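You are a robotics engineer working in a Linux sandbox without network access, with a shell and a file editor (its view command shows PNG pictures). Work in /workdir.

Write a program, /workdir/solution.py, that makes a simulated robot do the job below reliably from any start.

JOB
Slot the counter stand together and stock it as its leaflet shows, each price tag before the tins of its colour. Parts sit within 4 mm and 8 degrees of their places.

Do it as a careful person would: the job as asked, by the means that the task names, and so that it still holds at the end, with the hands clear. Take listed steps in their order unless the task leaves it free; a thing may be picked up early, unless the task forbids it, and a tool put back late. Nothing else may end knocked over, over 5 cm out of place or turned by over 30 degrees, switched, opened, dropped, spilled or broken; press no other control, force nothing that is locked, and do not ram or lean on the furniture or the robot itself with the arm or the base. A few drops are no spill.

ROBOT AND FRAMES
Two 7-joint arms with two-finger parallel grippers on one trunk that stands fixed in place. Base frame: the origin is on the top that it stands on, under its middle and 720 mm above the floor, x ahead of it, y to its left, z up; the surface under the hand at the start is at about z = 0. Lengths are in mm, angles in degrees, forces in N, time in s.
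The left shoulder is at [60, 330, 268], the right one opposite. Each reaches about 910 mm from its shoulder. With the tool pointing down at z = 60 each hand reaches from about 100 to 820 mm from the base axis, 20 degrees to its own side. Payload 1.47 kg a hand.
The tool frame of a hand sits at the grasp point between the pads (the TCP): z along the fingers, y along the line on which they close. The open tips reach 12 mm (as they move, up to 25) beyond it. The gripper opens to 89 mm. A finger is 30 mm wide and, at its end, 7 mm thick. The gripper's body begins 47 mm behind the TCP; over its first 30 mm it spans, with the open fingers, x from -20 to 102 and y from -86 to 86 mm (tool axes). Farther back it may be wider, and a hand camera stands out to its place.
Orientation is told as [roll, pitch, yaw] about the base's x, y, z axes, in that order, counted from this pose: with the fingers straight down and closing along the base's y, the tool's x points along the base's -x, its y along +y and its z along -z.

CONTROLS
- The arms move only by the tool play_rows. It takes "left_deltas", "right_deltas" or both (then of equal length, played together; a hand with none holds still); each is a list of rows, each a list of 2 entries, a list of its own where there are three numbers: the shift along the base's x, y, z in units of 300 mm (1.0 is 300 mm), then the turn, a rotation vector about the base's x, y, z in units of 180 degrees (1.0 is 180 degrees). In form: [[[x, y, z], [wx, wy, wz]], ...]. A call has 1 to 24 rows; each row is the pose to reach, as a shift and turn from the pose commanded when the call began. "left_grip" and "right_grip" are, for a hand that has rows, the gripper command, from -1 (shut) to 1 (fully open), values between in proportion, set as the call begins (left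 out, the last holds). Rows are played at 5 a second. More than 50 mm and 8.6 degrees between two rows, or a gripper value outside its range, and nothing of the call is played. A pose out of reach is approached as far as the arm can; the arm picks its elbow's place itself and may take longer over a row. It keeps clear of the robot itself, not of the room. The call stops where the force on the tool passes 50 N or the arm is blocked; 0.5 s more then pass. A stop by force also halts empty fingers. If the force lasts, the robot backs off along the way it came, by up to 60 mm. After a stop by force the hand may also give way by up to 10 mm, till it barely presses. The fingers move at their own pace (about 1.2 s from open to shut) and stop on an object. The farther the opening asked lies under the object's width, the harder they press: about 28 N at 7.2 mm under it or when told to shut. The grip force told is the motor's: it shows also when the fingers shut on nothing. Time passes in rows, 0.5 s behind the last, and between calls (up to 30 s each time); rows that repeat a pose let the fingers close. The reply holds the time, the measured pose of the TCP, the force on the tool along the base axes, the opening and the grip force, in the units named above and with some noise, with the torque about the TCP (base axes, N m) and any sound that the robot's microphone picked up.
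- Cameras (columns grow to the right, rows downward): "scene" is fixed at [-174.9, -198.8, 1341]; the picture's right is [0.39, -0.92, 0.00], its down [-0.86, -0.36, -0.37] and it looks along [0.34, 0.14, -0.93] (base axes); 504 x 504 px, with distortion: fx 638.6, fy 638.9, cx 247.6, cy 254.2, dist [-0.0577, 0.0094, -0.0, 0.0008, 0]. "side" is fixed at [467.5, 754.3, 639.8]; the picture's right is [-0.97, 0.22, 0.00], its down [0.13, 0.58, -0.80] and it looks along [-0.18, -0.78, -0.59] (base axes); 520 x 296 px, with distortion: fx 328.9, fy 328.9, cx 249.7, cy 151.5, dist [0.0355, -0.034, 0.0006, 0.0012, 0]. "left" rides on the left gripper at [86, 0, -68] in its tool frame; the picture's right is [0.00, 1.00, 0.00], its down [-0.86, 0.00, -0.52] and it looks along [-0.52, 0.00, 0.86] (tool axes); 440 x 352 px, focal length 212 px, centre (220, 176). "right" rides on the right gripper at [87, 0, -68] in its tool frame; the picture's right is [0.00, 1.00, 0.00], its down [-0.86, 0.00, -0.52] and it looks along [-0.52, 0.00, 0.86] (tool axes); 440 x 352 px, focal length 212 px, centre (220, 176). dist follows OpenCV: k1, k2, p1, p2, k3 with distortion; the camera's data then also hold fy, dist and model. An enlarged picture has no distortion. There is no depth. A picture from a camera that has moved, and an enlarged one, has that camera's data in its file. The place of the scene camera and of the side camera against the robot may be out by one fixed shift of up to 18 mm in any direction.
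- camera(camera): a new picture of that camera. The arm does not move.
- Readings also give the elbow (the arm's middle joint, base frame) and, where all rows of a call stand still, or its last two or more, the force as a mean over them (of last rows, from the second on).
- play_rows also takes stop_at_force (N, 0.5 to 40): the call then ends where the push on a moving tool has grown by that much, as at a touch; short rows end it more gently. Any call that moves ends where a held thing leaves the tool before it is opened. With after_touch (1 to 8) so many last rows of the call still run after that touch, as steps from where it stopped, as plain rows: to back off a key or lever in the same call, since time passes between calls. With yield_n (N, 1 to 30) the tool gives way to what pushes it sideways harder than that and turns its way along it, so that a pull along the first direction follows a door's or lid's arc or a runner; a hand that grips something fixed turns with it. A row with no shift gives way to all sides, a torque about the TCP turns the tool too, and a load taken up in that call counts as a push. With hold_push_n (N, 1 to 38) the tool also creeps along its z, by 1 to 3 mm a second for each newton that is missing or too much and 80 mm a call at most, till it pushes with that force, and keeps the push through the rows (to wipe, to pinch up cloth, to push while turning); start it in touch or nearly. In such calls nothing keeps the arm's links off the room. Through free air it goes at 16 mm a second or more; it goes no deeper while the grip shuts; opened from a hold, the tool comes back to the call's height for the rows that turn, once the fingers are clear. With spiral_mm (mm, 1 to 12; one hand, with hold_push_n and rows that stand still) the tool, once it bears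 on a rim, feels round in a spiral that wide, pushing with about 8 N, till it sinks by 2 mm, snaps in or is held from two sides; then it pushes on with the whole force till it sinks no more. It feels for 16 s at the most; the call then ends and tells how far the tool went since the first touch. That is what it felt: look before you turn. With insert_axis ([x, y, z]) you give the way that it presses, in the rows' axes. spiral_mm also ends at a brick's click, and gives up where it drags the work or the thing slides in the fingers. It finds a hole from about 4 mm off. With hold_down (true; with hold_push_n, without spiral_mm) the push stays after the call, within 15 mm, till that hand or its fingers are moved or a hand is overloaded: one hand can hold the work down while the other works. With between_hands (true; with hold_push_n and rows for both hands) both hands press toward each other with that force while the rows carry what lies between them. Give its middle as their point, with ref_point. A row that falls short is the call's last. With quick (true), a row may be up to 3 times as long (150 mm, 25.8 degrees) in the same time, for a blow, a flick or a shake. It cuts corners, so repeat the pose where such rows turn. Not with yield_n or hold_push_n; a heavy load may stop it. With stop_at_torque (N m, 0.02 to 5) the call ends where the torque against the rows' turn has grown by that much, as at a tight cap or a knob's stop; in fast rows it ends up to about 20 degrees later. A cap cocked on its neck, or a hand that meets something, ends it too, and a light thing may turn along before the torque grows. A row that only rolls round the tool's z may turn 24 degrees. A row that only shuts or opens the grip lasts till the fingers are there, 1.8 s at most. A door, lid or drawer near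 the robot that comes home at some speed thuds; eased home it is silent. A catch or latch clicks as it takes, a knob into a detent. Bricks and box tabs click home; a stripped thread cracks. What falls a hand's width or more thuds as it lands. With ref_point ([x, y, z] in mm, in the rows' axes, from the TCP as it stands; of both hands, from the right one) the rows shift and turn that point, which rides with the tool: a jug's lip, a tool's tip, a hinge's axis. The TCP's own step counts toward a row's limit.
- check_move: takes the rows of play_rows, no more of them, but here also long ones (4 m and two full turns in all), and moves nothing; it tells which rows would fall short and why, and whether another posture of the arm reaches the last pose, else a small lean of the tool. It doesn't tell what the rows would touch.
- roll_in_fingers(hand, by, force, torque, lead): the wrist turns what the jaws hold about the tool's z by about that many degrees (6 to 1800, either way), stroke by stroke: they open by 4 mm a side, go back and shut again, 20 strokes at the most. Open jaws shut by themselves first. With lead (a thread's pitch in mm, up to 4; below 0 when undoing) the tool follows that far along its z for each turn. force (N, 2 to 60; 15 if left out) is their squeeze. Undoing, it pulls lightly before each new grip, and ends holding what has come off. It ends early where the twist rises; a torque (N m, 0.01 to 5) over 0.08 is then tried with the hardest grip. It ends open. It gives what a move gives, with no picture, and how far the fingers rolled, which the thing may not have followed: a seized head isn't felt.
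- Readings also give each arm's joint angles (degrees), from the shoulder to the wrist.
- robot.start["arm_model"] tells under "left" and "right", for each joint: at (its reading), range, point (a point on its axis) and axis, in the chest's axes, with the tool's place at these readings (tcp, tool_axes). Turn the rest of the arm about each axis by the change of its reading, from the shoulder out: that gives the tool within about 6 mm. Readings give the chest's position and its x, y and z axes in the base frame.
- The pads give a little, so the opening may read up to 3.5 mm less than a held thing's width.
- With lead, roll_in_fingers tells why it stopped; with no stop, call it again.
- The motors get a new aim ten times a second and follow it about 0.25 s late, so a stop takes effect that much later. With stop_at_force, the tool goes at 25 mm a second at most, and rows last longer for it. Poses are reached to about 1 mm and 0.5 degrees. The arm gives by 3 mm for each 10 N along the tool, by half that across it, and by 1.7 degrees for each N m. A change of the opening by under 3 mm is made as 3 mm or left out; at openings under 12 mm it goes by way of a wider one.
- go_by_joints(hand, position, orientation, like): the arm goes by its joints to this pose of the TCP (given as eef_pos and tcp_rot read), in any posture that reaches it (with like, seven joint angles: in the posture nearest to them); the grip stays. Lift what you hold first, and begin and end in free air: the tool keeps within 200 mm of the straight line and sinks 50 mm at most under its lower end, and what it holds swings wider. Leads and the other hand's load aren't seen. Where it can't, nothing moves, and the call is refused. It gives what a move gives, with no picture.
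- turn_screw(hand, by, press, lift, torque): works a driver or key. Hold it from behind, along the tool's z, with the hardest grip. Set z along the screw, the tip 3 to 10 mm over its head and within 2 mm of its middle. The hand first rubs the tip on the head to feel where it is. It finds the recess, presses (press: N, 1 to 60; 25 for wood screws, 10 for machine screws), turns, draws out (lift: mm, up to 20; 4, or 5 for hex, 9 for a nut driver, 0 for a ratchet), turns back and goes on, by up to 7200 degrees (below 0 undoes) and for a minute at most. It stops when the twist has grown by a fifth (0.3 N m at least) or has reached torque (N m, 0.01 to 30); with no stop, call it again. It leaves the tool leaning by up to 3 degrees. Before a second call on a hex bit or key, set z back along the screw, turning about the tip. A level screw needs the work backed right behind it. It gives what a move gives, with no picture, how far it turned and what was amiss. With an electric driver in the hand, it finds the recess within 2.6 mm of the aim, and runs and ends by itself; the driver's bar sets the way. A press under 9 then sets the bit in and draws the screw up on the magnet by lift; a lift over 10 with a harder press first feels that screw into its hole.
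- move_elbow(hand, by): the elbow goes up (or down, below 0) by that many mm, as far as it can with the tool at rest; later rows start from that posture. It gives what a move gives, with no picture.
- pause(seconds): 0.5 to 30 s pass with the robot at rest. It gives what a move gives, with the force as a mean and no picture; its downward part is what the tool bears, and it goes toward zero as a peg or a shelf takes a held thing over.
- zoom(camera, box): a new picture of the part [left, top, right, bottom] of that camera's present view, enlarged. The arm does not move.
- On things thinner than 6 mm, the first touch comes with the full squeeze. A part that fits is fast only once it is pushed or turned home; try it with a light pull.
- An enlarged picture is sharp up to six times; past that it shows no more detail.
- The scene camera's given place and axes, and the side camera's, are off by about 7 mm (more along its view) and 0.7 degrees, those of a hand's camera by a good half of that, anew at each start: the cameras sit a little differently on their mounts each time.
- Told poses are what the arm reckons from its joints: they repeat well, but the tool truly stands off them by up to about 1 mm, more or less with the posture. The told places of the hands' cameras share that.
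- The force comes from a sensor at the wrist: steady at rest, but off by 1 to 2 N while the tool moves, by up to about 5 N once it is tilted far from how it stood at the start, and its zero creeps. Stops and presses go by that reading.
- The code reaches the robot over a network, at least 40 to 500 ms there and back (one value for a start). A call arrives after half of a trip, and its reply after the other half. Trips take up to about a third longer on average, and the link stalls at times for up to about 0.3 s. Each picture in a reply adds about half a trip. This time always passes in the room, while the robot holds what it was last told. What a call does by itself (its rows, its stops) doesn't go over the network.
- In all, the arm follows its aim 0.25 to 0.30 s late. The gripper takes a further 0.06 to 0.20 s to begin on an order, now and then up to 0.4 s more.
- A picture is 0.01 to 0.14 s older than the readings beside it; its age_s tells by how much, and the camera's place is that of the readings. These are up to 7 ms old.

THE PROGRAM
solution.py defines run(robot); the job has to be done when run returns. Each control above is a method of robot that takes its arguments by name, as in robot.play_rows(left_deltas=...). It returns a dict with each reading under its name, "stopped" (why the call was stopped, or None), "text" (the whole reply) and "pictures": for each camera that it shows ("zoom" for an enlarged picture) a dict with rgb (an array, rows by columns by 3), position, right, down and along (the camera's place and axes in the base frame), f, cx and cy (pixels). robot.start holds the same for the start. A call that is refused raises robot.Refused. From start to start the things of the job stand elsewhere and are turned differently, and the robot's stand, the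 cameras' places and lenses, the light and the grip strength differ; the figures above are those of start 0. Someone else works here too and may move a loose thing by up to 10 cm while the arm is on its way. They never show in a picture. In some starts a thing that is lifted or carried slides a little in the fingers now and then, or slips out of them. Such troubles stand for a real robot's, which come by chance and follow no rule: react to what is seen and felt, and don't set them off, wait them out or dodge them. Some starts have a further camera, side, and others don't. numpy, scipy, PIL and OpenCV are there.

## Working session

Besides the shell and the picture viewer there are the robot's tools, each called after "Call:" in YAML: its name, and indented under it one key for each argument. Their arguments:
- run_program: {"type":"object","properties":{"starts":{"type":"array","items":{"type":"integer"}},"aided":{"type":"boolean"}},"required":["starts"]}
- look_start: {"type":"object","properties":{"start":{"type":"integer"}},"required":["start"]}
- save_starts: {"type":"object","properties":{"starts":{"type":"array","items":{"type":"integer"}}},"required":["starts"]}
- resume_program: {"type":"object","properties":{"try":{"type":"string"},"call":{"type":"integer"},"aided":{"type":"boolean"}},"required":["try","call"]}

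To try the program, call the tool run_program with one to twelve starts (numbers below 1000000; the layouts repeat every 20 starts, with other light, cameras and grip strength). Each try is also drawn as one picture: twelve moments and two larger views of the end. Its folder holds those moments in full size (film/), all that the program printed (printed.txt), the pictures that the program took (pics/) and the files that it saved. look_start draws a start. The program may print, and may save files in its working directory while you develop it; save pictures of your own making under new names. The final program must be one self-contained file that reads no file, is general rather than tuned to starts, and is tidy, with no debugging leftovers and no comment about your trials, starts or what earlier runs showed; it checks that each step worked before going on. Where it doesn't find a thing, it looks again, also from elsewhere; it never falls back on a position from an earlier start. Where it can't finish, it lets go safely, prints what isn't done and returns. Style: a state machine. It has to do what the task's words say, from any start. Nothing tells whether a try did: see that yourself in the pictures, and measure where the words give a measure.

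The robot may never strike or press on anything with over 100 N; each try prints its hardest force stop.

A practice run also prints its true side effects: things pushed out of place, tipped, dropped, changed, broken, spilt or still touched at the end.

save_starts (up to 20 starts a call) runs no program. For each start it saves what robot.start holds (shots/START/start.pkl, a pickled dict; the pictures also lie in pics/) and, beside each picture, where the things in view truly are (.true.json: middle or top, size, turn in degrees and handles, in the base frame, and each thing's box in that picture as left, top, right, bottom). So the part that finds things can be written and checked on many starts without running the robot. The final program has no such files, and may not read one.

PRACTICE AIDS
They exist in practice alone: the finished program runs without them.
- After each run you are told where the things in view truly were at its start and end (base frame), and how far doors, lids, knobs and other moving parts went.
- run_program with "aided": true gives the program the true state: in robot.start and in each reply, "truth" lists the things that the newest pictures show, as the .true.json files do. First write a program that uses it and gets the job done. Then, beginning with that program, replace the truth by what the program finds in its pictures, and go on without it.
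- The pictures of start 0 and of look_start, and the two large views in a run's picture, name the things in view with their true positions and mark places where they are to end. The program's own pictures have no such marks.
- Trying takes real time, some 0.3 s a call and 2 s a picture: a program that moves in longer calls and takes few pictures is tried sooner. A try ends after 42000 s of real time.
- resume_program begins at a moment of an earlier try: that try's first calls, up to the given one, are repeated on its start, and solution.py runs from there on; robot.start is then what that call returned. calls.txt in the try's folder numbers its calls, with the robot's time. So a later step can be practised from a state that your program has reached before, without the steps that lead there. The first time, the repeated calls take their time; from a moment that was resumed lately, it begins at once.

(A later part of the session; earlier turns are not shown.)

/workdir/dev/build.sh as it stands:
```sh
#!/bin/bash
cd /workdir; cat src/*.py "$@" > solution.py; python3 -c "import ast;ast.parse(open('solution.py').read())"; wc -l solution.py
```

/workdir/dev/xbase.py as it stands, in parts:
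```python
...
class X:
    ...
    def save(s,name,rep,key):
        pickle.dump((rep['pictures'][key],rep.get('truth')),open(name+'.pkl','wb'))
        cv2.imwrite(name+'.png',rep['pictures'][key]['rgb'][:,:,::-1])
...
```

```bash
cd /workdir && ls runs/060_start312/pics | tail -30; ls runs/060_start312/ runs/060_start312/film; cat dev/mk.py
```

```text
438_zoom.json
438_zoom.png
440_zoom.json
440_zoom.png
462_zoom.json
462_zoom.png
465_zoom.json
465_zoom.png
468_zoom.json
468_zoom.png
476_zoom.json
476_zoom.png
478_zoom.json
478_zoom.png
485_zoom.json
485_zoom.png
487_zoom.json
487_zoom.png
505_zoom.json
505_zoom.png
507_zoom.json
507_zoom.png
514_zoom.json
514_zoom.png
516_zoom.json
516_zoom.png
524_zoom.json
524_zoom.png
526_zoom.json
526_zoom.png
runs/060_start312/:
calls.txt
film
film.png
pics
printed.txt
solution.py

runs/060_start312/film:
00_0s.png
01_39s.png
02_76s.png
03_101s.png
04_146s.png
05_263s.png
06_369s.png
07_514s.png
08_709s.png
09_829s.png
10_971s.png
11_1138s.png
# mk.py [runs/dir:state[:python]]... [python statements...]: builds solution.py with the hook, optionally resuming saved jobs
import sys,pickle,subprocess
R={}; rest=[]
for a in sys.argv[1:]:
    if not a.startswith('runs/'): rest.append(a); continue
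    d,s,*code=a.split(':',2); j=pickle.load(open(d+'/jobs.pkl','rb'))[int(s)]
    t=float(open(d+'/calls.txt').read().split('\n')[j[1]-1].split()[1]); R[t]=(j,code[0] if code else 'pass'); print('resume',d[5:],j[0],'call',j[1],'t',t)
open('/tmp/hook_x.py','w').write(open('/workdir/dev/hook.py').read()+f'_RESUME={R!r}\nJob.MOST_SETBACKS={4 if R else 12}\n'+'\n'.join(rest)+'\n')
subprocess.run(['/workdir/dev/build.sh','/tmp/hook_x.py'])
```

```bash
cd /workdir && cat src/85_planner.py src/70_grips.py
```

```text
# ----------------------------------------------------------------- planner

class Planner:
    """Chooses the next move: a part into its seat, or else whatever makes that possible."""

    SHIFT = 108  # how far a board can be shifted along its row of the rack and still stand

    def __init__(self, cell, layout):
        self.cell, self.layout = cell, layout
        self.askew = False  # whether a tag may be gripped askew

    def others(self, part, without=()):
        return [body for body in self.cell.obstacles() if body is not part and body not in without]

    def move_to(self, part, goals, without=(), any_grip=False):
        sets = grips_for(part.shape) + (askew_grips() if self.askew and part.shape is TAG else [])
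        sets = sets if any_grip else sets[:1]
        return best_move(self.cell.arms.values(), part, goals, self.others(part, without), sets)

    def free_rows(self, board):
        """Poses in the empty rows of the rack, each with a cost."""
        rows = pose_of(grid([0], span(2 * RACK_PITCH, RACK_PITCH), [RACK_TOP + board.shape.high[2]]))
        poses = self.layout.rack.pose @ paired(rows, yaws([0, 180]))
        rooms = room_for(apply(poses, board.shape.feelers), 0, self.others(board, [self.layout.rack]), 90)
        return [(pose, 0.3 * (90 - room)) for pose, room in zip(poses, rooms) if room > 20]

    def spare_goals(self, part, stances=yaws([0])):
        """Poses on the bare table with room all round, each with a cost; for a board, in the rack."""
        if part in self.layout.boards:
            return self.free_rows(part)
        places = grid(np.arange(130, 500, 15), np.arange(-540, 540, 15), [30])
        room = np.min([room_for(places[:, None] + np.outer((-25, 10, 60), Z), 0, self.others(part), 100)]
                      + [norm((places - shoulder(hand))[:, :2]) - 140 for hand in HANDS], 0)
        costs = np.where(room > 45, 0.05 * norm(places - part.place) + 0.5 * (100 - room)
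                         + 0.3 * np.maximum(250 - norm(places - self.layout.foot.place), 0), np.inf)
        goals = []
        while len(goals) < 90 * len(stances) and costs.min() < np.inf:
            place = places[costs.argmin()]
            for stance, turn in itertools.product(stances, span(180, 18)[1:]):
                pose = pose_of(place, (heading(part.pose) + turn) * Z) @ stance
                goals.append((moved(pose, -apply(pose, part.shape.corners)[:, 2].min() * Z),
                              costs.min() + 0.05 * abs(turn)))
            costs[norm(places - place) < 90] = np.inf
        return goals

    def lying_goals(self, part):
        """Spare poses on the table from which a leaning gripper can stand a tag or tin up; at a pinch, any."""
        stances = [*pose_of(turn=np.outer((90, -90), X)), moved(levelled(part.pose), -part.place)]
        goals = [goal for goal in self.spare_goals(part, stances) if sum(apart(goal[0], part.pose)) > 45]
        tools = np.reshape([frame(pose[:3, 3] + 8 * Z, end * pose[:3, 0], -Z - pose[:3, 1:3] @ (end, 1) * (1, 1, 0))
                            for end in (-1, 1) for pose, _ in goals], (-1, 4, 4)) @ pose_of(-28 * Z)
        later = [handicaps(arm, tools, 50, 55, self.others(part)) for arm in self.cell.arms.values()]
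        return [(pose, cost + min(3 * more, 250) + 300 * (abs(pose[2, 1]) < 0.5))
                for (pose, cost), more in zip(goals, np.reshape(later, (4, -1)).min(0))]

    def pass_on(self, board, goals, seat, without):
        """A move that passes a fallen board to the other hand, which seats it or else puts it in the rack."""
        for goals, seat in ((goals, seat), (self.free_rows(board), None)):
            move = goals and best_hand_over(self.cell.arms.values(), board, goals, self.others(board, without))
            if move:
                move.then.seat, move.cost = seat, move.cost + 200
                return move
        return None

    def advance(self, part, seat, without=()):
        """A move into the seat, or one that brings a part that lies about to where it can be taken better."""
        goals = [(self.layout.foot.pose @ pose, cost) for pose, cost in seat.poses(part.shape)]
        move = self.move_to(part, goals, without)
        if move:
            move.seat = seat
        elif not self.layout.stands_ready(part):
            move = self.move_to(part, self.spare_goals(part), without, any_grip=True) or (
                self.pass_on(part, goals, seat, without) if part in self.layout.boards
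                else self.move_to(part, self.lying_goals(part), without, any_grip=True))
        return move

    def put_aside(self, move):
        """The move changed, so that it sets the part in hand down in a spare place."""
        goals, grip, bodies = self.spare_goals(move.part), inv(move.arm.hold), self.others(move.part)
        costs = [cost + handicaps(move.arm, (goal @ grip)[None], move.width + move.play, 70, bodies)[0]
                 for goal, cost in goals]
        if min(costs, default=np.inf) == np.inf:
            return None
        return replace(move, goal=goals[np.argmin(costs)][0], grip=grip, seat=None, shifts=False, then=None)

    def clear_way(self, part, seat):
        """A move that takes away a neighbour which leaves the gripper no room at the part."""
        loose = [other for other in self.layout.parts
                 if other is not part and other.base is None and other.pose is not None]
        near = sorted((other.distance(part.corners, 90).min(), index) for index, other in enumerate(loose))
        blockers = [loose[index] for distance, index in near if distance < 90]
        if not self.advance(part, seat, blockers):
            return None
        for other in blockers[::-1]:
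            fewer = [blocker for blocker in blockers if blocker is not other]
            if fewer and self.advance(part, seat, fewer):
                blockers = fewer
        moves = (self.shift(blocker, part, seat) if blocker in self.layout.boards and self.layout.stands_ready(blocker)
                 else self.move_to(blocker, self.spare_goals(blocker), any_grip=True) for blocker in blockers)
        return next(filter(None, moves), None)

    def shift(self, board, part, seat):
        """The move along its row of the rack by which a board best makes room for a part."""
        start, rack, options = board.pose, self.layout.rack.pose, []
        for end in (-self.SHIFT, self.SHIFT):
            goal = moved(start, (end - apply(inv(rack), board.place)[0]) * rack[:3, 0])
            others = [body for body in self.cell.known() if body not in (board, self.layout.rack)]
            if room_for(apply(goal, board.shape.feelers)[None], 0, others)[0] > 20:
                move = self.move_to(board, [(goal, 0)])
                board.pose = goal
                after = self.advance(part, seat)
                board.pose = start
                if move and after:
                    move.cost, move.shifts = move.cost + after.cost, True
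                    options.append(move)
        return min(options, key=lambda move: move.cost, default=None)

    def drag(self, board):
        """A move that draws a fallen board straight to where a hand has room to take it by its edges."""
        bodies, arms, sets = self.others(board), self.cell.arms.values(), grips_for(board.shape)[2:]
        steps = apply(yaws(np.arange(0, 360, 15)), np.outer(np.arange(0, 200, 10), X)).reshape(-1, 3)
        rooms = room_for(apply(moved(board.pose, steps + 2 * Z), 0.88 * board.shape.feelers), 0, bodies).reshape(24, -1)
        free = np.minimum.accumulate(rooms > min(rooms[0, 0] - 1, 0), axis=1).ravel()
        steps = steps[free & (norm(steps) > 15) & (board.place[0] + steps[:, 0] > self.layout.AREA[0, 0])]
        if not sets or not len(steps) or abs(board.pose[2, 1]) < 0.75:
            return None
        ends = moved(levelled(board.pose), steps + (board.shape.high[1] - board.place[2]) * Z)
        later = 0.2 * norm(steps) + np.min([handicaps(arm, ends @ grip, grips.gap + 4, 70, bodies)
                                            for arm in arms for grips in sets for grip in grips.poses], 0)
        spots = apply(board.pose, np.outer(span(0.6, 0.2), board.shape.high * X) - 25 * Z * (board.shape is SIDE))
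        tools = paired(pose_of(spots + (tip_reach(0) + 16) * Z), yaws(np.arange(0, 360, 20))) @ DOWN
        for step, arm in itertools.product(steps[np.argsort(later)[:min((later < np.inf).sum(), 20)]], arms):
            costs = norm(tools[:, :2, 3] - board.place[:2]) + sum(
                handicaps(arm, moved(tools, share * step), 0, 70, bodies) for share in (0, 0.5, 1))
            if costs.min() < np.inf:
                grip = inv(board.pose) @ tools[costs.argmin()]
                return Move(costs.min(), board, moved(board.pose, step), arm, grip, 0, 0, drags=True)
        return None

    def next_move(self, seat):
        """The best move towards filling the seat; at a pinch, the fingers may brush a neighbour or grip askew."""
        parts = self.layout.loose(seat.name)
        for margin, askew in [(1, False), (-0.8, False)] + [(1, True)] * (parts[0].shape is TAG):
            self.cell.margin, self.askew = margin, askew
            moves = filter(None, (self.advance(part, seat) for part in parts))
            move = (min(moves, key=lambda move: move.cost, default=None)
                    or next(filter(None, (self.clear_way(part, seat) or self.drag(part) for part in parts)), None))
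            if move:
                return move
        raise Setback(f"there is no way to take the {seat.name}")


# ------------------------------------------------------------------- grips

MOST_LEAN = 66  # of the fingers, unless one is above the other
PASSING_WAY = 90  # from how far a hand comes straight up to a part that the other holds out


@dataclass
class Grips:
    """Ways to hold a shape: tool poses in its frame, its width between the pads, and costs."""
    poses: np.ndarray
    width: float
    play: float  # by how much the fingers stand wider before and after
    costs: np.ndarray

    @property
    def gap(self):
        return self.width + self.play


def grips_on(corners, frames, play, anchor, leans, offsets, depths, least_area):
    """Grips on a convex block, with the pads across the y axis of each of the frames."""
    corners = apply(inv(frames[0]), corners)
    width, outline = np.ptp(corners[:, 1]), ConvexHull(corners[:, ::2]).equations
    face = grid(*(np.arange(low + 0.5, high) for low, high in zip(corners.min(0)[::2], corners.max(0)[::2])))
    face = np.insert(face[(face @ outline[:, :2].T + outline[:, 2] < 0).all(-1)], 1, 0, axis=1)
    poses, costs = [], []
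    for lean, offset in itertools.product(leans, offsets):
        tool = pose_of(anchor, lean * Y) @ pose_of(offset * X) @ DOWN
        local = apply(inv(tool), face)
        under_pad = np.abs(local[:, 0]) < 14
        for depth in depths if under_pad.any() else ():
            tip = local[under_pad, 2].min() + depth
            touched = face[under_pad & (local[:, 2] < tip - 1)]
            if len(touched) >= least_area:
                lever = abs(touched[:, 0].mean() - face[:, 0].mean())
                poses.append(tool @ pose_of((tip - tip_reach(width)) * Z))
                costs.append(0.5 * lever + 0.25 * abs(lean) + 40 * least_area / len(touched))
    poses = frames[:, None, None] @ np.array(poses) @ yaws([0, 180])[:, None]
    return Grips(poses.reshape(-1, 4, 4), width, play, np.tile(costs, 2 * len(frames)))


def edge_grips(shape):
    """Sets of grips across the upper and lower edges of a board that lies flat; for a side, towards its low end."""
    blocks = [grid((x - 30, x), (-2.5, 2.5), (SIDE.low[2], side_rim(x))) for x in (-12, -31, -50)]
    return [grips_on(corners, pose_of(corners.mean(0), np.outer((90, -90), X)), 10, 0 * Z, [0],
                     [0] if shape is SIDE else span(80, 20), (3.3, 7, 12), 70)
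            for corners in (blocks if shape is SIDE else [shape.corners])]


@lru_cache(maxsize=None)
def grips_for(shape):
    """The grips in which a part can be seated, then sets that serve only to pick it up, the better ones first."""
    all_round = span(180, 15)[1:]
    if shape is TIN:
        across = yaws(np.arange(0, 180, 18))
        return [grips_on(TIN.corners, across, 4, 38 * Z, span(54, 9), [0], (18, 24, 30, 36), 450),
                grips_on(TIN.corners, across, 8, 0 * Z, all_round, span(24, 12), (30, 38), 330),
                grips_on(TIN.corners, across, 6, 0 * Z, all_round, (-48, -36, 36, 48), (28, 36), 250)]
    if shape is TAG:
        leans = np.r_[span(60, 7.5), 112.5 + span(37.5, 12.5), span(37.5, 12.5) - 112.5]
        return [grips_on(TAG.corners, yaws([0]), 6, 8 * Z, span(50, 10), span(30, 6), (8, 12, 16, 21, 27), 110),
                grips_on(TAG.corners, yaws([90]), 6, 0 * Z, leans, span(20, 4), np.arange(7, 23, 1.5), 45),
                *(grips_on(TAG.corners, pose_of(turn=[turn]), 6, 0 * Z, all_round, span(28, 7), (6, 9, 14), 40)
                  for turn in (90 * X, 0 * X, 90 * Z))]
    anchor = (11, 0, side_rim(11) - 10) if shape is SIDE else (shape.high[2] - 10) * Z
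    grips = [grips_on(shape.corners, yaws([0]), 8, anchor, span(50, 10), span(60, 15), (16, 22, 30, 37), 380),
             grips_on(shape.corners, yaws([0]), 10, 0 * Z, all_round, span(120, 20), (18, 28), 300)]
    return grips if shape is CROSS["header"] else grips + edge_grips(shape)


@lru_cache(maxsize=None)
def askew_grips():
    """Sets of grips on a tag with the fingers wider and a little out of true; the tag lines up as they shut."""
    turns = pose_of(17 * Z, np.delete(grid(span(16, 16), [0], span(20, 20)), 4, axis=0)) @ pose_of(-14 * Z)
    sets = []
    for grips in grips_for(TAG)[2:]:
        some = thinned(len(grips.costs), 700)
        poses = paired(grips.poses[some], turns)
        points = apply(inv(poses), TAG.feelers)
        reached = (np.abs(points[..., 0]) < 13) & (points[..., 2] < tip_reach(grips.width) - 4)
        both = np.all([(reached & (side * points[..., 1] > 0.4 * grips.width)).any(-1) for side in (-1, 1)], 0)
        sets.append(Grips(poses[both], grips.width, grips.play + 12, np.repeat(grips.costs[some], len(turns))[both]))
    return sets


@dataclass
class Move:
    """How a part gets to a goal: by which arm and in which grip."""
    cost: float
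    part: Body
    goal: np.ndarray
    arm: Arm
    grip: np.ndarray
    width: float
    play: float
    seat: Seat = None  # none where the part is only put aside
    shifts: bool = False  # whether it stays in its row of the rack
    drags: bool = False  # whether it is not gripped, but drawn along under the fingertips
    then: object = None  # the other arm's Move, where the part is only held out to it


def way_up(tools):
    """The steepest direction along the pads; the more level these are, the more it leads back along the fingers."""
    across = tools[..., :3, 1]
    return unit(Z - across * across[..., 2:] - 0.4 * across[..., 2:] ** 8 * tools[..., :3, 2])


def clear_height(shape, pose, bodies):
    """How far the shape has to be lifted from the pose to have room all round."""
    heights = np.arange(55, 240, 15)
    rooms = room_for(apply(moved(pose, np.outer(heights, Z)), shape.feelers), 0, bodies)
    return heights[rooms < 20].max(initial=heights[0] - 15) + 15


def handicaps(arm, tools, gap, height, bodies):
    """What it costs to come down by `height` to each tool pose with that opening; inf if it can't be done."""
    _, firsts, repeats = np.unique(tools.reshape(-1, 16).round(1) + 0.0, axis=0,
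                                   return_index=True, return_inverse=True)
    tools = tools[firsts]
    leans = angle(tools[:, :3, 2], -Z)
    lowest = apply(tools, fingers(round(gap)).corners)[..., 2].min(-1)
    costs = np.where((leans < MOST_LEAN + 35 * tools[:, 2, 1] ** 8) & (lowest > 1.5), 0.2 * leans, np.inf)
    for spot in arm.sore_spots:
        costs += np.clip(60 - np.add(*apart(spot, tools)), 0, 45)
    tightness = np.zeros(len(tools))
    for lift in (0, height, height / 2):
        left = np.flatnonzero(costs < np.inf)
        if len(left):
            joints = posture(arm.hand, moved(tools[left], lift * way_up(tools[left])))
            costs[left[np.isnan(joints[:, 0])]] = np.inf
            left, joints = left[costs[left] < np.inf], joints[costs[left] < np.inf]
        for first in range(0, len(left), 200):
            some, postures = left[first:first + 200], joints[first:first + 200]
            others = np.max([arm.elbow_room(postures, rest) for rest in arm.other.rests()[2:]], 0)
            links = np.minimum(arm.link_room(postures, bodies), others) - 4
            hand = hand_room(link_poses(arm.hand, postures)[-1], gap, bodies, 8) - arm.cell.margin
            costs[some] += np.where((links > 0) & (hand > 0), 20 * np.clip(1 - links / 30, 0, 1) ** 2, np.inf)
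            tightness[some] = np.clip(1 - hand / 5, tightness[some], 1)
    return (costs + 40 * tightness**2)[repeats.ravel()]


def best_move(arms, part, goals, bodies, sets):
    """The cheapest Move of the part to one of the goals (pose, cost) among the other bodies, or None."""
    best = Move(np.inf, *[None] * 6)
    for (rank, grips), arm in itertools.product(enumerate(sets), arms if goals else ()):
        if rank > 1 and best.arm:
            break
        poses, extras = (np.array(column) for column in zip(*goals))
        lift, drop = (clear_height(part.shape, pose, bodies) for pose in (part.pose, poses[0]))
        picks = np.full(len(grips.costs), np.inf)
        apt = np.flatnonzero(angle(poses[:, None, 2, :3], -grips.poses[:, :3, 2]).min(0) < MOST_LEAN)
        picks[apt] = grips.costs[apt] + handicaps(arm, part.pose @ grips.poses[apt], grips.gap, lift, [*bodies, part])
        apt = np.flatnonzero(picks < np.inf)
        for some in np.array_split(apt, len(apt) // 200 + 1) if grips.play > 10 else ():
            picks[some[hand_room(part.pose @ grips.poses[some], grips.width, bodies, 8) < 0.5]] = np.inf
        bounds = (extras[:, None] + picks).ravel()
        for pairs in np.array_split(np.argsort(bounds), len(bounds) // 400 + 1):
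            pairs = pairs[bounds[pairs] < best.cost]
            if not len(pairs):
                break
            ends, holds = poses[pairs // len(picks)], grips.poses[pairs % len(picks)]
            costs = bounds[pairs] + handicaps(arm, ends @ holds, grips.gap, drop, bodies)
            pair = costs.argmin()
            if costs[pair] < best.cost:
                best = Move(costs[pair], part, ends[pair], arm, holds[pair], grips.width, grips.play)
    return best if best.arm else None


def meeting(give, bodies):
    """The best pose in the air for a part to pass from one hand to the other, or None."""
    take, turns = give.then, pose_of(turn=Rotation.random(2000, 0).as_rotvec(degrees=True))
    turns = turns[np.argsort(np.maximum((turns @ give.grip)[:, 2, 2], (turns @ take.grip)[:, 2, 2]))[:120]]
    poses = paired(pose_of(grid((250, 330), span(120, 120), (220, 320))), turns)
    rooms = room_for(apply(poses, give.part.shape.feelers[::4]), 0, bodies)
    costs, links = np.where(rooms > 35, 0.05 * poses[:, 2, 3], np.inf), []
    for move, height in ((give, 45), (take, PASSING_WAY)):
        costs += handicaps(move.arm, poses @ move.grip, move.width + move.play, height, bodies)
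        links += arm_balls(move.arm.hand, np.nan_to_num(posture(move.arm.hand, poses @ move.grip)))
    costs[ball_gaps(*links) < 50] = np.inf
    return poses[costs.argmin()] if costs.min() < np.inf else None


def best_hand_over(arms, part, goals, bodies):
    """The cheapest Move by which one hand picks a board up and passes it to the other, or None."""
    faces, *others = grips_for(part.shape)
    lift, moves = clear_height(part.shape, part.pose, bodies), []
    for arm in arms:
        puts = np.array([cost + faces.costs + handicaps(arm.other, goal @ faces.poses, faces.gap,
                                                        clear_height(part.shape, goal, bodies), bodies)
                         for goal, cost in goals])
        for grips in others:
            picks = grips.costs + handicaps(arm, part.pose @ grips.poses, grips.gap, lift, [*bodies, part])
            for pick in np.argsort(picks)[:min(60, (picks < np.inf).sum())]:
                room = ball_gaps(*hand_balls(faces.poses, faces.width), *hand_balls(grips.poses[pick], grips.width))
                costs = picks[pick] + puts + np.where(room > 1.5 * SELF_MARGIN, np.maximum(40 - room, 0), np.inf)
                goal, put = np.unravel_index(costs.argmin(), costs.shape)
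                take = Move(0, part, goals[goal][0], arm.other, faces.poses[put], faces.width, faces.play)
                moves.append(Move(costs.min(), part, None, arm, grips.poses[pick], grips.width, grips.play, then=take))
    for move in sorted(moves, key=lambda move: move.cost)[:40:4]:
        move.goal = meeting(move, bodies) if move.cost < np.inf else None
        if move.goal is not None:
            return move
    return None
```

```bash
cd /workdir && python3 -c "
from PIL import Image, ImageDraw
import glob
ns=[476,478,485,487,505,507,514,516,524,526]
ims=[Image.open(f'runs/060_start312/pics/{n}_zoom.png').convert('RGB') for n in ns]
W=400
out=Image.new('RGB',(W*4,W*3))
for i,(n,im) in enumerate(zip(ns,ims)):
    im.thumbnail((W,W)); out.paste(im,((i%4)*W,(i//4)*W)); ImageDraw.Draw(out).text(((i%4)*W+4,(i//4)*W+4),str(n),fill=(255,0,0))
out.save('my/m.png')
"; grep -c zoom runs/060_start312/calls.txt
```

```text
116
```

View /workdir/my/m.png

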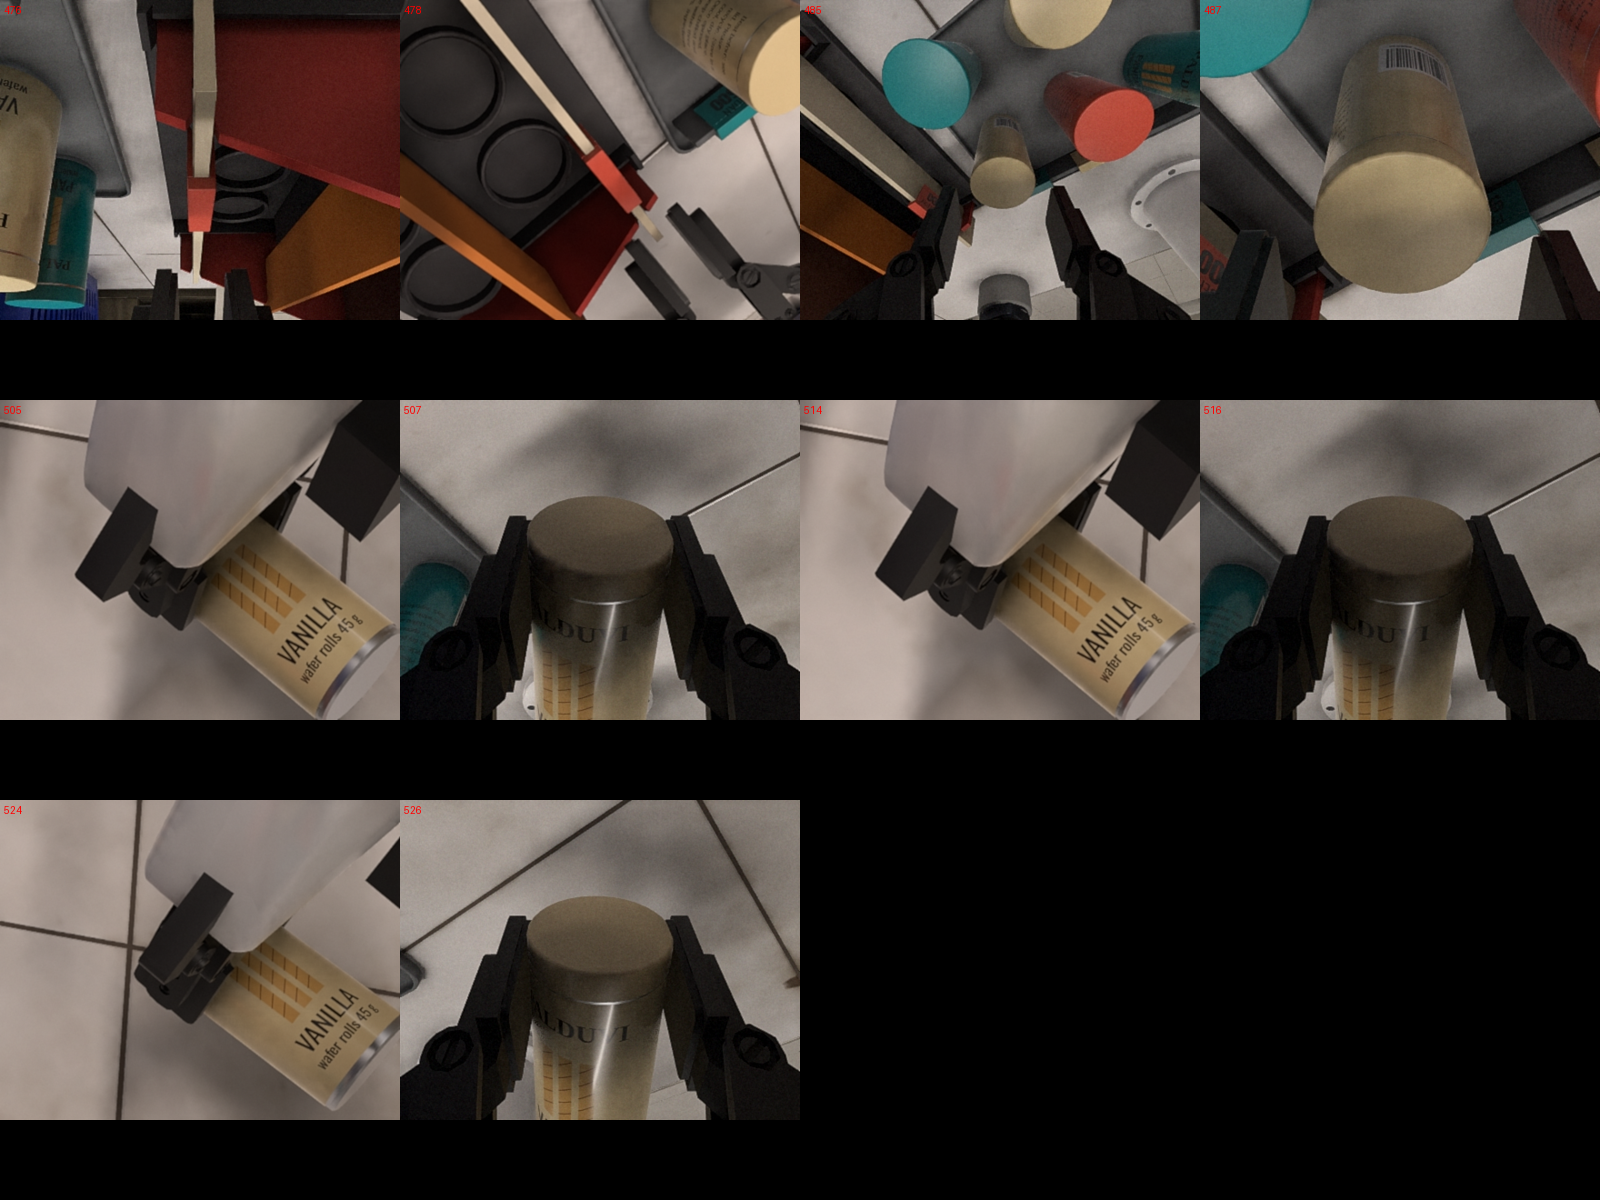

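```bash
cd /workdir && cat src/50_arm.py; grep -n "def slid" -A14 src/*.py; grep -n "def held_play" -A8 src/*.py;  grep -n "def scan" -A22 src/*.py; python3 dev/mk.py
```

```text
# -------------------------------------------------------------------- arms

class Setback(Exception):
    """A step did not work; the state machine looks again and tries anew."""


class Unseen(Setback):
    """Something could not be brought into view."""


def ball_gaps(middles, radii, others, other_radii):
    """Least gap, for each set of balls in middles (n, k, 3), to the other balls."""
    squares = ((middles**2).sum(-1)[..., None] + (others**2).sum(-1)[..., None, :]
               - 2 * middles @ np.swapaxes(others, -1, -2))
    return (np.sqrt(np.maximum(squares, 0)) - radii[:, None] - other_radii).min((-1, -2))


def room_for(middles, radii, bodies, within=40):
    """Least gap, up to `within`, from each set of balls (n, k, 3) to the bodies."""
    room = np.full(len(middles), float(within))
    reach = within + np.max(radii)
    low, high = middles.min(1) - reach, middles.max(1) + reach
    for body in bodies:
        corners = body.corners
        near = ((low < corners.max(0)) & (high > corners.min(0))).all(-1) & (room > -5)
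        if near.any():
            room[near] = np.minimum(room[near], (body.distance(middles[near], reach) - radii).min(-1))
    return room


def hand_room(tools, gap, bodies, within=40):
    """Least gap from the gripper, at each tool pose, to the bodies and the table."""
    middles, radii = gripper_balls(round(gap))
    middles = apply(tools, middles)
    return np.minimum(room_for(middles, radii, bodies, within), (middles[..., 2] - radii).min(-1))


def hand_balls(tools, gap):
    """A few large balls round the gripper."""
    balls = np.array([(0, 14, 0, 26), (0, -14, 0, 26), (0, 36, -48, 28), (0, -36, -48, 28),
                      (0, 0, -105, 54), (88, 0, -80, 24)], float)
    balls[:, 1] += np.sign(balls[:, 1]) * max(gap - 50, 0) * 0.6
    return apply(tools, balls[:, :3]), balls[:, 3]


def cheapest_way(costs, free, most_ways=150):
    """The stops from 0 to 1 on the cheapest way whose legs are all free, or None."""
    free = lru_cache(maxsize=None)(free)
    for _ in range(most_ways):
        before, way = dijkstra(costs, indices=0, return_predecessors=True)[1], [1]
        while way[0] > 0:
            way.insert(0, before[way[0]])
        if way[0] < 0:
            break
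        legs = list(zip(way[:-1], way[1:]))
        blocked = next((leg for leg in legs[-1:] + legs if not free(*leg)), None)
        if blocked is None:
            return way
        costs[blocked] = np.inf
    return None


class Balls:
    """An arm's links as they stand in a camera's way."""

    def __init__(self, middles, radii):
        self.middles, self.radii = middles, radii

    def hides(self, eye, points, grown):
        rays, middles = unit(points - eye), self.middles - eye
        nearest = np.clip(rays @ middles.T, 0, norm(points - eye)[:, None])[..., None] * rays[:, None]
        return (norm(nearest - middles) < self.radii + grown).any(-1)


class Arm:
    """One arm: its readings, its clearance in the model, and its moves."""

    TRAVEL_ROOM, LEAST_ROOM = 25, 12
    CARRIAGES = ((-45, 105, 120), (-38, 120, 98), (-12, 92, 100))  # lean, bend and nod to swing round with
    RESTS = ([(swing, -45, 0, 105, 0, 120) for swing in (-35, 0)]
             + [(swing, -15, 0, 70, 0, 125) for swing in (-10, -35, -65, -95, -125)])

    def __init__(self, cell, hand):
        self.cell, self.hand = cell, hand
        self.load, self.hold = None, None  # the part in the fingers and its pose in the tool frame
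        self.sore_spots = []  # tool poses at which something went wrong
        self.target = self.tool  # the pose last commanded, from which rows count
        self.trail = []  # the postures by which the arm last came

    def reading(self, name):
        return np.array(self.cell.readings[f"{self.hand}_{name}"], float)

    @property
    def other(self):
        return next(arm for arm in self.cell.arms.values() if arm is not self)

    @property
    def tool(self):
        turn = Rotation.from_euler("xyz", self.reading("tcp_rot"), degrees=True)
        return pose_of(self.reading("eef_pos"), turn.as_rotvec(degrees=True)) @ DOWN

    @property
    def joints(self):
        return self.reading("joint angles")

    @property
    def gap(self):
        return float(np.clip(self.reading("finger_gap"), 0, FULL_GAP))

    @property
    def force(self):
        return self.reading("ft_force")

    def screens(self, camera):
        """The parts of this arm that may hide something from that camera."""
        shapes = [fingers(round(self.gap)), HOUSING] + [CAMERA_CASE] * (camera != self.hand)
        return [Balls(*arm_balls(self.hand, self.joints))] + [Body("hand", shape, pose=self.tool) for shape in shapes]

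    # clearance

    def balls(self, joints):
        """Balls round the whole arm, from its column to its load."""
        tools = link_poses(self.hand, joints)[-1]
        sets = [arm_balls(self.hand, joints), hand_balls(tools, self.gap)]
        if self.load is not None:
            spots = grid(*(span(half - 14, 30) if half > 25 else [0] for half in self.load.shape.high))
            sets.append((apply(tools @ self.hold, spots), np.full(len(spots), 22)))
        middles, radii = zip(*sets)
        return np.concatenate(middles, -2), np.concatenate(radii)

    def elbow_room(self, joints, other_joints, count=None):
        """Least gap, in each posture, to the other arm in the given one, or to so many of its first balls."""
        middles, radii = self.other.balls(other_joints)
        return ball_gaps(*self.balls(joints), middles[:count], radii[:count]) - SELF_MARGIN

    def link_room(self, joints, bodies):
        """Least gap, in each posture, from the links to the bodies and the table, and from the hand to its column."""
        middles, radii = self.balls(joints)
        column, links = len(LINK_BALLS[0] + LINK_BALLS[1]), sum(map(len, LINK_BALLS.values()))
        return np.min([room_for(middles[:, column:links], radii[column:links], bodies),
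                       (middles[:, column:links, 2] - radii[column:links]).min(-1),
                       ball_gaps(middles[:, links:], radii[links:], middles[:, :column], radii[:column])], 0)

    def rooms(self, joints, alone=False):
        """Least gaps, in each posture: to the other arm, which gives way if `alone`, and to things and zones."""
        tools = link_poses(self.hand, joints)[-1]
        rooms = [self.elbow_room(joints, self.other.joints, len(LINK_BALLS[0]) if alone else None)]
        for bodies in (self.cell.standing(), self.cell.zones()):
            rooms += [self.link_room(joints, bodies), hand_room(tools, self.gap, bodies)]
            if self.load is not None:
                points = apply(tools @ self.hold, self.load.shape.feelers[::2])
                rooms[-1] = np.min([rooms[-1], room_for(points, 0, bodies), points[..., 2].min(-1)], 0)
        return np.array(rooms)

    # routes

    def stretch(self, start, end):
        """Postures, some 20 mm or 4 degrees of the tool apart, on the straight way in joint space."""
        tools = link_poses(self.hand, np.linspace(start, end, 11))[-1]
        shift, turn = apart(tools[:-1], tools[1:])
        return np.linspace(start, end, int(np.maximum(shift / 20, turn / 4).sum()) + 3)

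    def stops_between(self, ends, scattered):
        """The two end postures, then others through which a way between them may lead."""
        stops = [*ends, *self.trail]
        for joints in ends:
            raised = posture(self.hand, moved(link_poses(self.hand, joints)[-1], np.outer((50, 110, 180, 260), Z)))
            stops += [stop for stop in raised if np.abs(stop - joints).max() < 70]
        for swing, roll in (*ends[:, ::6], *grid([42], np.linspace(*ends[:, 6], 3))):
            stops += [(swing, lean, 0, bend, 0, nod, roll) for lean, bend, nod in self.CARRIAGES]
        more = CHANCE.choice(stops, scattered) + CHANCE.normal(0, (18, 12, 0, 14, 20, 20, 35), (scattered, 7))
        return np.vstack([stops, more[in_range(more)]])

    def route(self, goal, alone=False):
        """Postures that lead from here to the goal posture with room all round, or None."""
        ends = np.array([self.joints, goal])
        end_tools, end_rooms = link_poses(self.hand, ends)[-1], self.rooms(ends, alone)[..., None]

        def roomy(joints, wanted):
            """Whether each posture has the wanted room, or near an end about as much as there is."""
            shift, turn = (values.reshape(2, -1) for values in apart(
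                np.repeat(end_tools, len(joints), 0), np.tile(link_poses(self.hand, joints)[-1], (2, 1, 1))))
            need = np.minimum(0.7 * end_rooms, end_rooms - 2)
            need = need + 0.003 * (wanted - np.minimum(need, 0)) * (shift + 2 * turn)
            return (self.rooms(joints, alone) >= np.minimum(need.min(1), wanted)).all(0)

        def free(start, end, wanted):
            joints = self.stretch(start, end)
            return all(roomy(joints[first::3], wanted).all() for first in (1, 2, 0))

        for wanted, scattered in ((self.TRAVEL_ROOM, 0), (self.TRAVEL_ROOM, 60), (self.LEAST_ROOM, 90)):
            stops = self.stops_between(ends, scattered)
            stops = np.vstack([ends, stops[2:][roomy(stops[2:], wanted)]])
            costs = np.abs((stops[:, None] - stops) * [1.6, 1.4, 1, 1.4, 1, 1, 1])
            costs = costs.max(-1) + 0.2 * costs.sum(-1) + 15 + 0.004 * bool(scattered) * costs.max(-1) ** 2
            if self.load is not None:
                costs += 0.3 * link_poses(self.hand, stops)[-1][:, 2, 3]
            way = cheapest_way(costs, lambda first, second: free(stops[first], stops[second], wanted))
            if way:
                return stops[way]
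        return None

    # moves by the joints

    def arrived(self, tool, reply, slack=8):
        self.target = self.tool if reply["stopped"] else tool
        return not reply["stopped"] and apart(self.tool, tool)[0] < slack

    def follow(self, way):
        if way is None:
            raise Setback(f"the {self.hand} arm has no free way")
        self.trail = way
        for start, end in zip(way[:-1], way[1:]):
            for joints in strides(start, end, careful=self.cell.whim > 0):
                tool = link_poses(self.hand, joints)[-1]
                turn = Rotation.from_matrix((tool @ DOWN)[:3, :3]).as_euler("xyz", degrees=True)
                reply = self.cell.call("go_by_joints", hand=self.hand, position=tool[:3, 3].tolist(),
                                       orientation=turn.tolist(), like=joints.tolist())
                if not self.arrived(tool, reply) or np.abs(self.joints - joints).max() > 40:
                    raise Setback(f"the {self.hand} arm did not keep to its way")

    def travel(self, goal, *later):
        """Go through free air to a posture; the other arm makes way, also for the later ones."""
        needed = np.array([goal, *later])
        if np.isnan(needed).any():
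            raise Setback(f"a pose is out of the {self.hand} arm's reach")
        way = self.route(goal) if self.elbow_room(needed, self.other.joints).min() > self.TRAVEL_ROOM else None
        if way is None:
            way = self.route(goal, alone=True)
            if way is not None:
                self.other.make_way(np.vstack([needed, *map(self.stretch, way[:-1], way[1:])]))
                way = self.route(goal)
        self.follow(way)

    def rests(self):
        """Drawn-in postures beside the work, with the wrist's roll as it is."""
        return np.array([(*rest, np.clip(self.joints[6], -140, 140)) for rest in self.RESTS])

    def make_way(self, postures):
        """Go to a rest that leaves room for these postures of the other arm."""
        rests = sorted(self.rests(), key=lambda rest: -min(self.other.elbow_room(postures, rest).min(), 60))
        if np.abs(rests[0] - self.joints).max() > 5:
            self.follow(next((way for way in map(self.route, rests) if way is not None), None))

    def park(self):
        self.make_way(self.other.joints[None])

    def draw_in(self):
        """Bring the hand up and back to its own column, through the space that the arm fills."""
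        out = self.tool[:3, 3] - shoulder(self.hand)
        swing = SENSE[self.hand] * np.degrees(np.arctan2(out[1], out[0]))
        self.follow(np.array([self.joints, [swing, *self.rests()[0, 1:]]]))

    # moves of the tool

    def play(self, tools, gap=None, **options):
        """Go through the tool poses, a row each; True if the move was stopped."""
        if gap is not None:
            options[f"{self.hand}_grip"] = float(np.clip(2 * gap / FULL_GAP - 1, -1, 1))
        for first in range(0, len(tools), 22):
            some, here = tools[first:first + 22], self.target
            rows = np.stack([(some - here)[:, :3, 3] / 300, turn_of(some @ inv(here)) / 180], 1)
            reply = self.cell.call("play_rows", **{f"{self.hand}_deltas": rows.tolist()}, **options)
            if not self.arrived(some[-1], reply, 8 + 0.5 * options.get("stop_at_force", 0)):
                return True
        return False

    def glide(self, tool, step=30, **options):
        """Go straight to the tool pose, `step` mm a row; True if the move was stopped."""
        here = self.target
        shift, turn = tool[:3, 3] - here[:3, 3], turn_of(inv(here) @ tool)
        count = int(max(norm(shift) / step, norm(turn) / min(7.5, step))) + 1
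        parts = np.arange(1, count + 1)[:, None] / count
        return self.play(moved(here @ pose_of(turn=parts * turn), parts * shift), **options)

    def feel_to(self, tool, step=5, force=6):
        """Go straight to the tool pose, slowly; something in the way is a setback."""
        if self.glide(tool, step, stop_at_force=force):
            raise Setback(f"the {self.hand} hand met something")

    def set_gap(self, gap):
        if abs(gap - self.gap) > 1:
            self.play(self.target[None], gap)

    def rise(self):
        """Lift the hand straight out of any tight place."""
        tools = moved(self.tool, np.outer(np.arange(0, 260, 20), way_up(self.tool)))
        joints = posture(self.hand, tools)
        joints[0] = self.joints
        tools, joints = tools[~np.isnan(joints[:, 0])], joints[~np.isnan(joints[:, 0])]
        free = np.minimum(self.rooms(joints, alone=True).min(0), self.TRAVEL_ROOM).argmax()
        if free:
            with suppress(Setback):
                self.glide(tools[free], 10)


src/80_layout.py:34:def slid(tool, hold, reach):
src/80_layout.py-35-    """Poses to which a part may have slid and turned between the pads."""
src/80_layout.py-36-    steps = reach * grid(span(1, 0.125), [0], span(1, 0.15), [0], span(1, 0.125), [0])
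src/80_layout.py-37-    return tool @ pose_of(steps[:, :3] + 12 * Z, steps[:, 3:]) @ pose_of(-12 * Z) @ hold
src/80_layout.py-38-
src/80_layout.py-39-
src/80_layout.py-40-def held_play(hold):
src/80_layout.py-41-    """The same for a part in the fingers, which can slide and turn between the pads."""
src/80_layout.py-42-    across = np.minimum(np.abs(hold[1, :3]), 1)
src/80_layout.py-43-    return np.r_[2 + 3 * np.sqrt(1 - across**2), 0.5 + 2.5 * across]
src/80_layout.py-44-
src/80_layout.py-45-
src/80_layout.py-46-class Layout:
src/80_layout.py-47-    """The things of the job, and the ways to find them."""
src/80_layout.py-48-
src/80_layout.py:40:def held_play(hold):
src/80_layout.py-41-    """The same for a part in the fingers, which can slide and turn between the pads."""
src/80_layout.py-42-    across = np.minimum(np.abs(hold[1, :3]), 1)
src/80_layout.py-43-    return np.r_[2 + 3 * np.sqrt(1 - across**2), 0.5 + 2.5 * across]
src/80_layout.py-44-
src/80_layout.py-45-
src/80_layout.py-46-class Layout:
src/80_layout.py-47-    """The things of the job, and the ways to find them."""
src/80_layout.py-48-
src/40_vision.py:256:def scan(views, body, bodies, poses, blur):
src/40_vision.py-257-    """Put the body in the one of the poses that best suits the views."""
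src/40_vision.py-258-    body.pose = poses[evidence(views, body, bodies, poses, blur).mean(0).argmax()]
src/40_vision.py-259-
src/40_vision.py-260-
src/40_vision.py-261-def shunt(views, board, bodies, play):
src/40_vision.py-262-    """Shift a board along its length if its ends and slots show there; its long edges fit anywhere."""
src/40_vision.py-263-    start, shifts = board.pose, span(100, 1)
src/40_vision.py-264-    views = [view for view in views if abs(unit(view.eye[:3, 3] - board.place) @ start[:3, 1]) > 0.25]
src/40_vision.py-265-    edges = evidence(views, board, bodies, start @ pose_of(np.outer(shifts, X)), 0.7)[0]
src/40_vision.py-266-    peaks = edges[4:-4] - np.maximum(edges[:-8], edges[8:])
src/40_vision.py-267-    shift = shifts[4 + peaks.argmax()]
src/40_vision.py-268-    if peaks.max() > 0.012 and abs(shift) > 1.5:
src/40_vision.py-269-        before = merit_of(views, board, bodies)
src/40_vision.py-270-        board.pose = start @ pose_of(shift * X)
src/40_vision.py-271-        fit(views, [board], bodies, {board: play / 2}, (2, 1))
src/40_vision.py-272-        if merit_of(views, board, bodies) < before + 0.01:
src/40_vision.py-273-            board.pose = start
src/40_vision.py-274-
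src/40_vision.py-275-
src/40_vision.py-276-def climb(views, body, bodies, play, rounds=6):
src/40_vision.py-277-    """Move the body, within about its play, to where it best suits the views; returns its merit there."""
src/40_vision.py-278-    chance, size = np.random.default_rng(0), norm(body.shape.high - body.shape.low) / 2
2842 solution.py
```

Call:
run_program:
  starts: [312]

```text
start 312: the program ran to its end; ended at 2292 s after 1059 calls; force stops 0; side effects: none; picture: runs/061_start312/film.png
truly, at the start (base frame, mm): stand foot middle [334.0, -34.0, 27.0], turned -1.0 degrees; sloping side board middle [316.0, 281.0, 65.0], turned -95.0 degrees; sloping side board middle [360.0, 277.0, 65.0], turned -95.0 degrees; low front board middle [228.0, 289.0, 28.0], turned -95.0 degrees; middle board middle [272.0, 285.0, 32.0], turned -95.0 degrees; header board middle [404.0, 273.0, 86.0], turned -95.0 degrees; strawberry price tag middle [202.0, -337.0, 26.0], turned -93.0 degrees; strawberry wafer tin middle [273.0, -265.0, 52.0], turned -93.0 degrees; strawberry wafer tin middle [343.0, -345.0, 52.0], turned -93.0 degrees; pandan price tag middle [210.0, -185.0, 26.0], turned -93.0 degrees; pandan wafer tin middle [255.0, -339.0, 52.0], turned 164.0 degrees; pandan wafer tin middle [352.0, -194.0, 52.0], turned -93.0 degrees; vanilla price tag middle [206.0, -261.0, 26.0], turned -93.0 degrees; vanilla wafer tin middle [277.0, -189.0, 52.0], turned -93.0 degrees; vanilla wafer tin middle [348.0, -269.0, 52.0], turned -93.0 degrees; strawberry wafer multipack middle [501.0, -406.0, 257.0], turned 87.0 degrees
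truly, at the end (base frame, mm): stand foot middle [334.0, -34.0, 27.0], turned -1.0 degrees; sloping side board middle [229.0, -31.0, 69.0], turned 89.0 degrees; sloping side board middle [439.0, -36.0, 69.0], turned 89.0 degrees; low front board middle [333.0, -100.0, 48.0], turned -1.0 degrees; middle board middle [334.0, -34.0, 74.0], turned -1.0 degrees; header board middle [336.0, 32.0, 138.0], turned -1.0 degrees; strawberry price tag middle [270.0, -98.0, 60.0], turned 179.0 degrees; strawberry wafer tin middle [273.0, 0.0, 93.0], turned 31.0 degrees; strawberry wafer tin middle [271.0, -65.0, 60.0], turned -23.0 degrees; pandan price tag middle [332.0, -100.0, 60.0], turned -2.0 degrees; pandan wafer tin middle [334.0, -67.0, 60.0], turned -144.0 degrees; pandan wafer tin middle [335.0, -1.0, 93.0], turned 4.0 degrees; vanilla price tag middle [394.0, -101.0, 60.0], turned -1.0 degrees; vanilla wafer tin middle [397.0, -2.0, 93.0], turned -8.0 degrees; vanilla wafer tin middle [395.0, -68.0, 60.0], turned -5.0 degrees; left full carton flap middle [234.0, -705.0, 402.0], turned to 243.0 degrees (shut 0.0, open 190.0)
truly, parts that move: left full carton flap turns from 0 (shut) to 190 (open) degrees: 243 at the start, 243 to 243 on the way, 243 at the end; cardboard liner flap turns from 0 (shut) to 93 (open) degrees: 93 at the start, 93 to 93 on the way, 93 at the end
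Setback: go_by_joints was refused: it found no way there; nothing moved.
Setback: go_by_joints was refused: it found no way there; nothing moved.
Setback: the pandan tin is not seen in the fingers.
Setback: the pandan tin is not seen in the fingers.
Setback: the vanilla tin is not seen in the fingers.
The stand is built and stocked.
```

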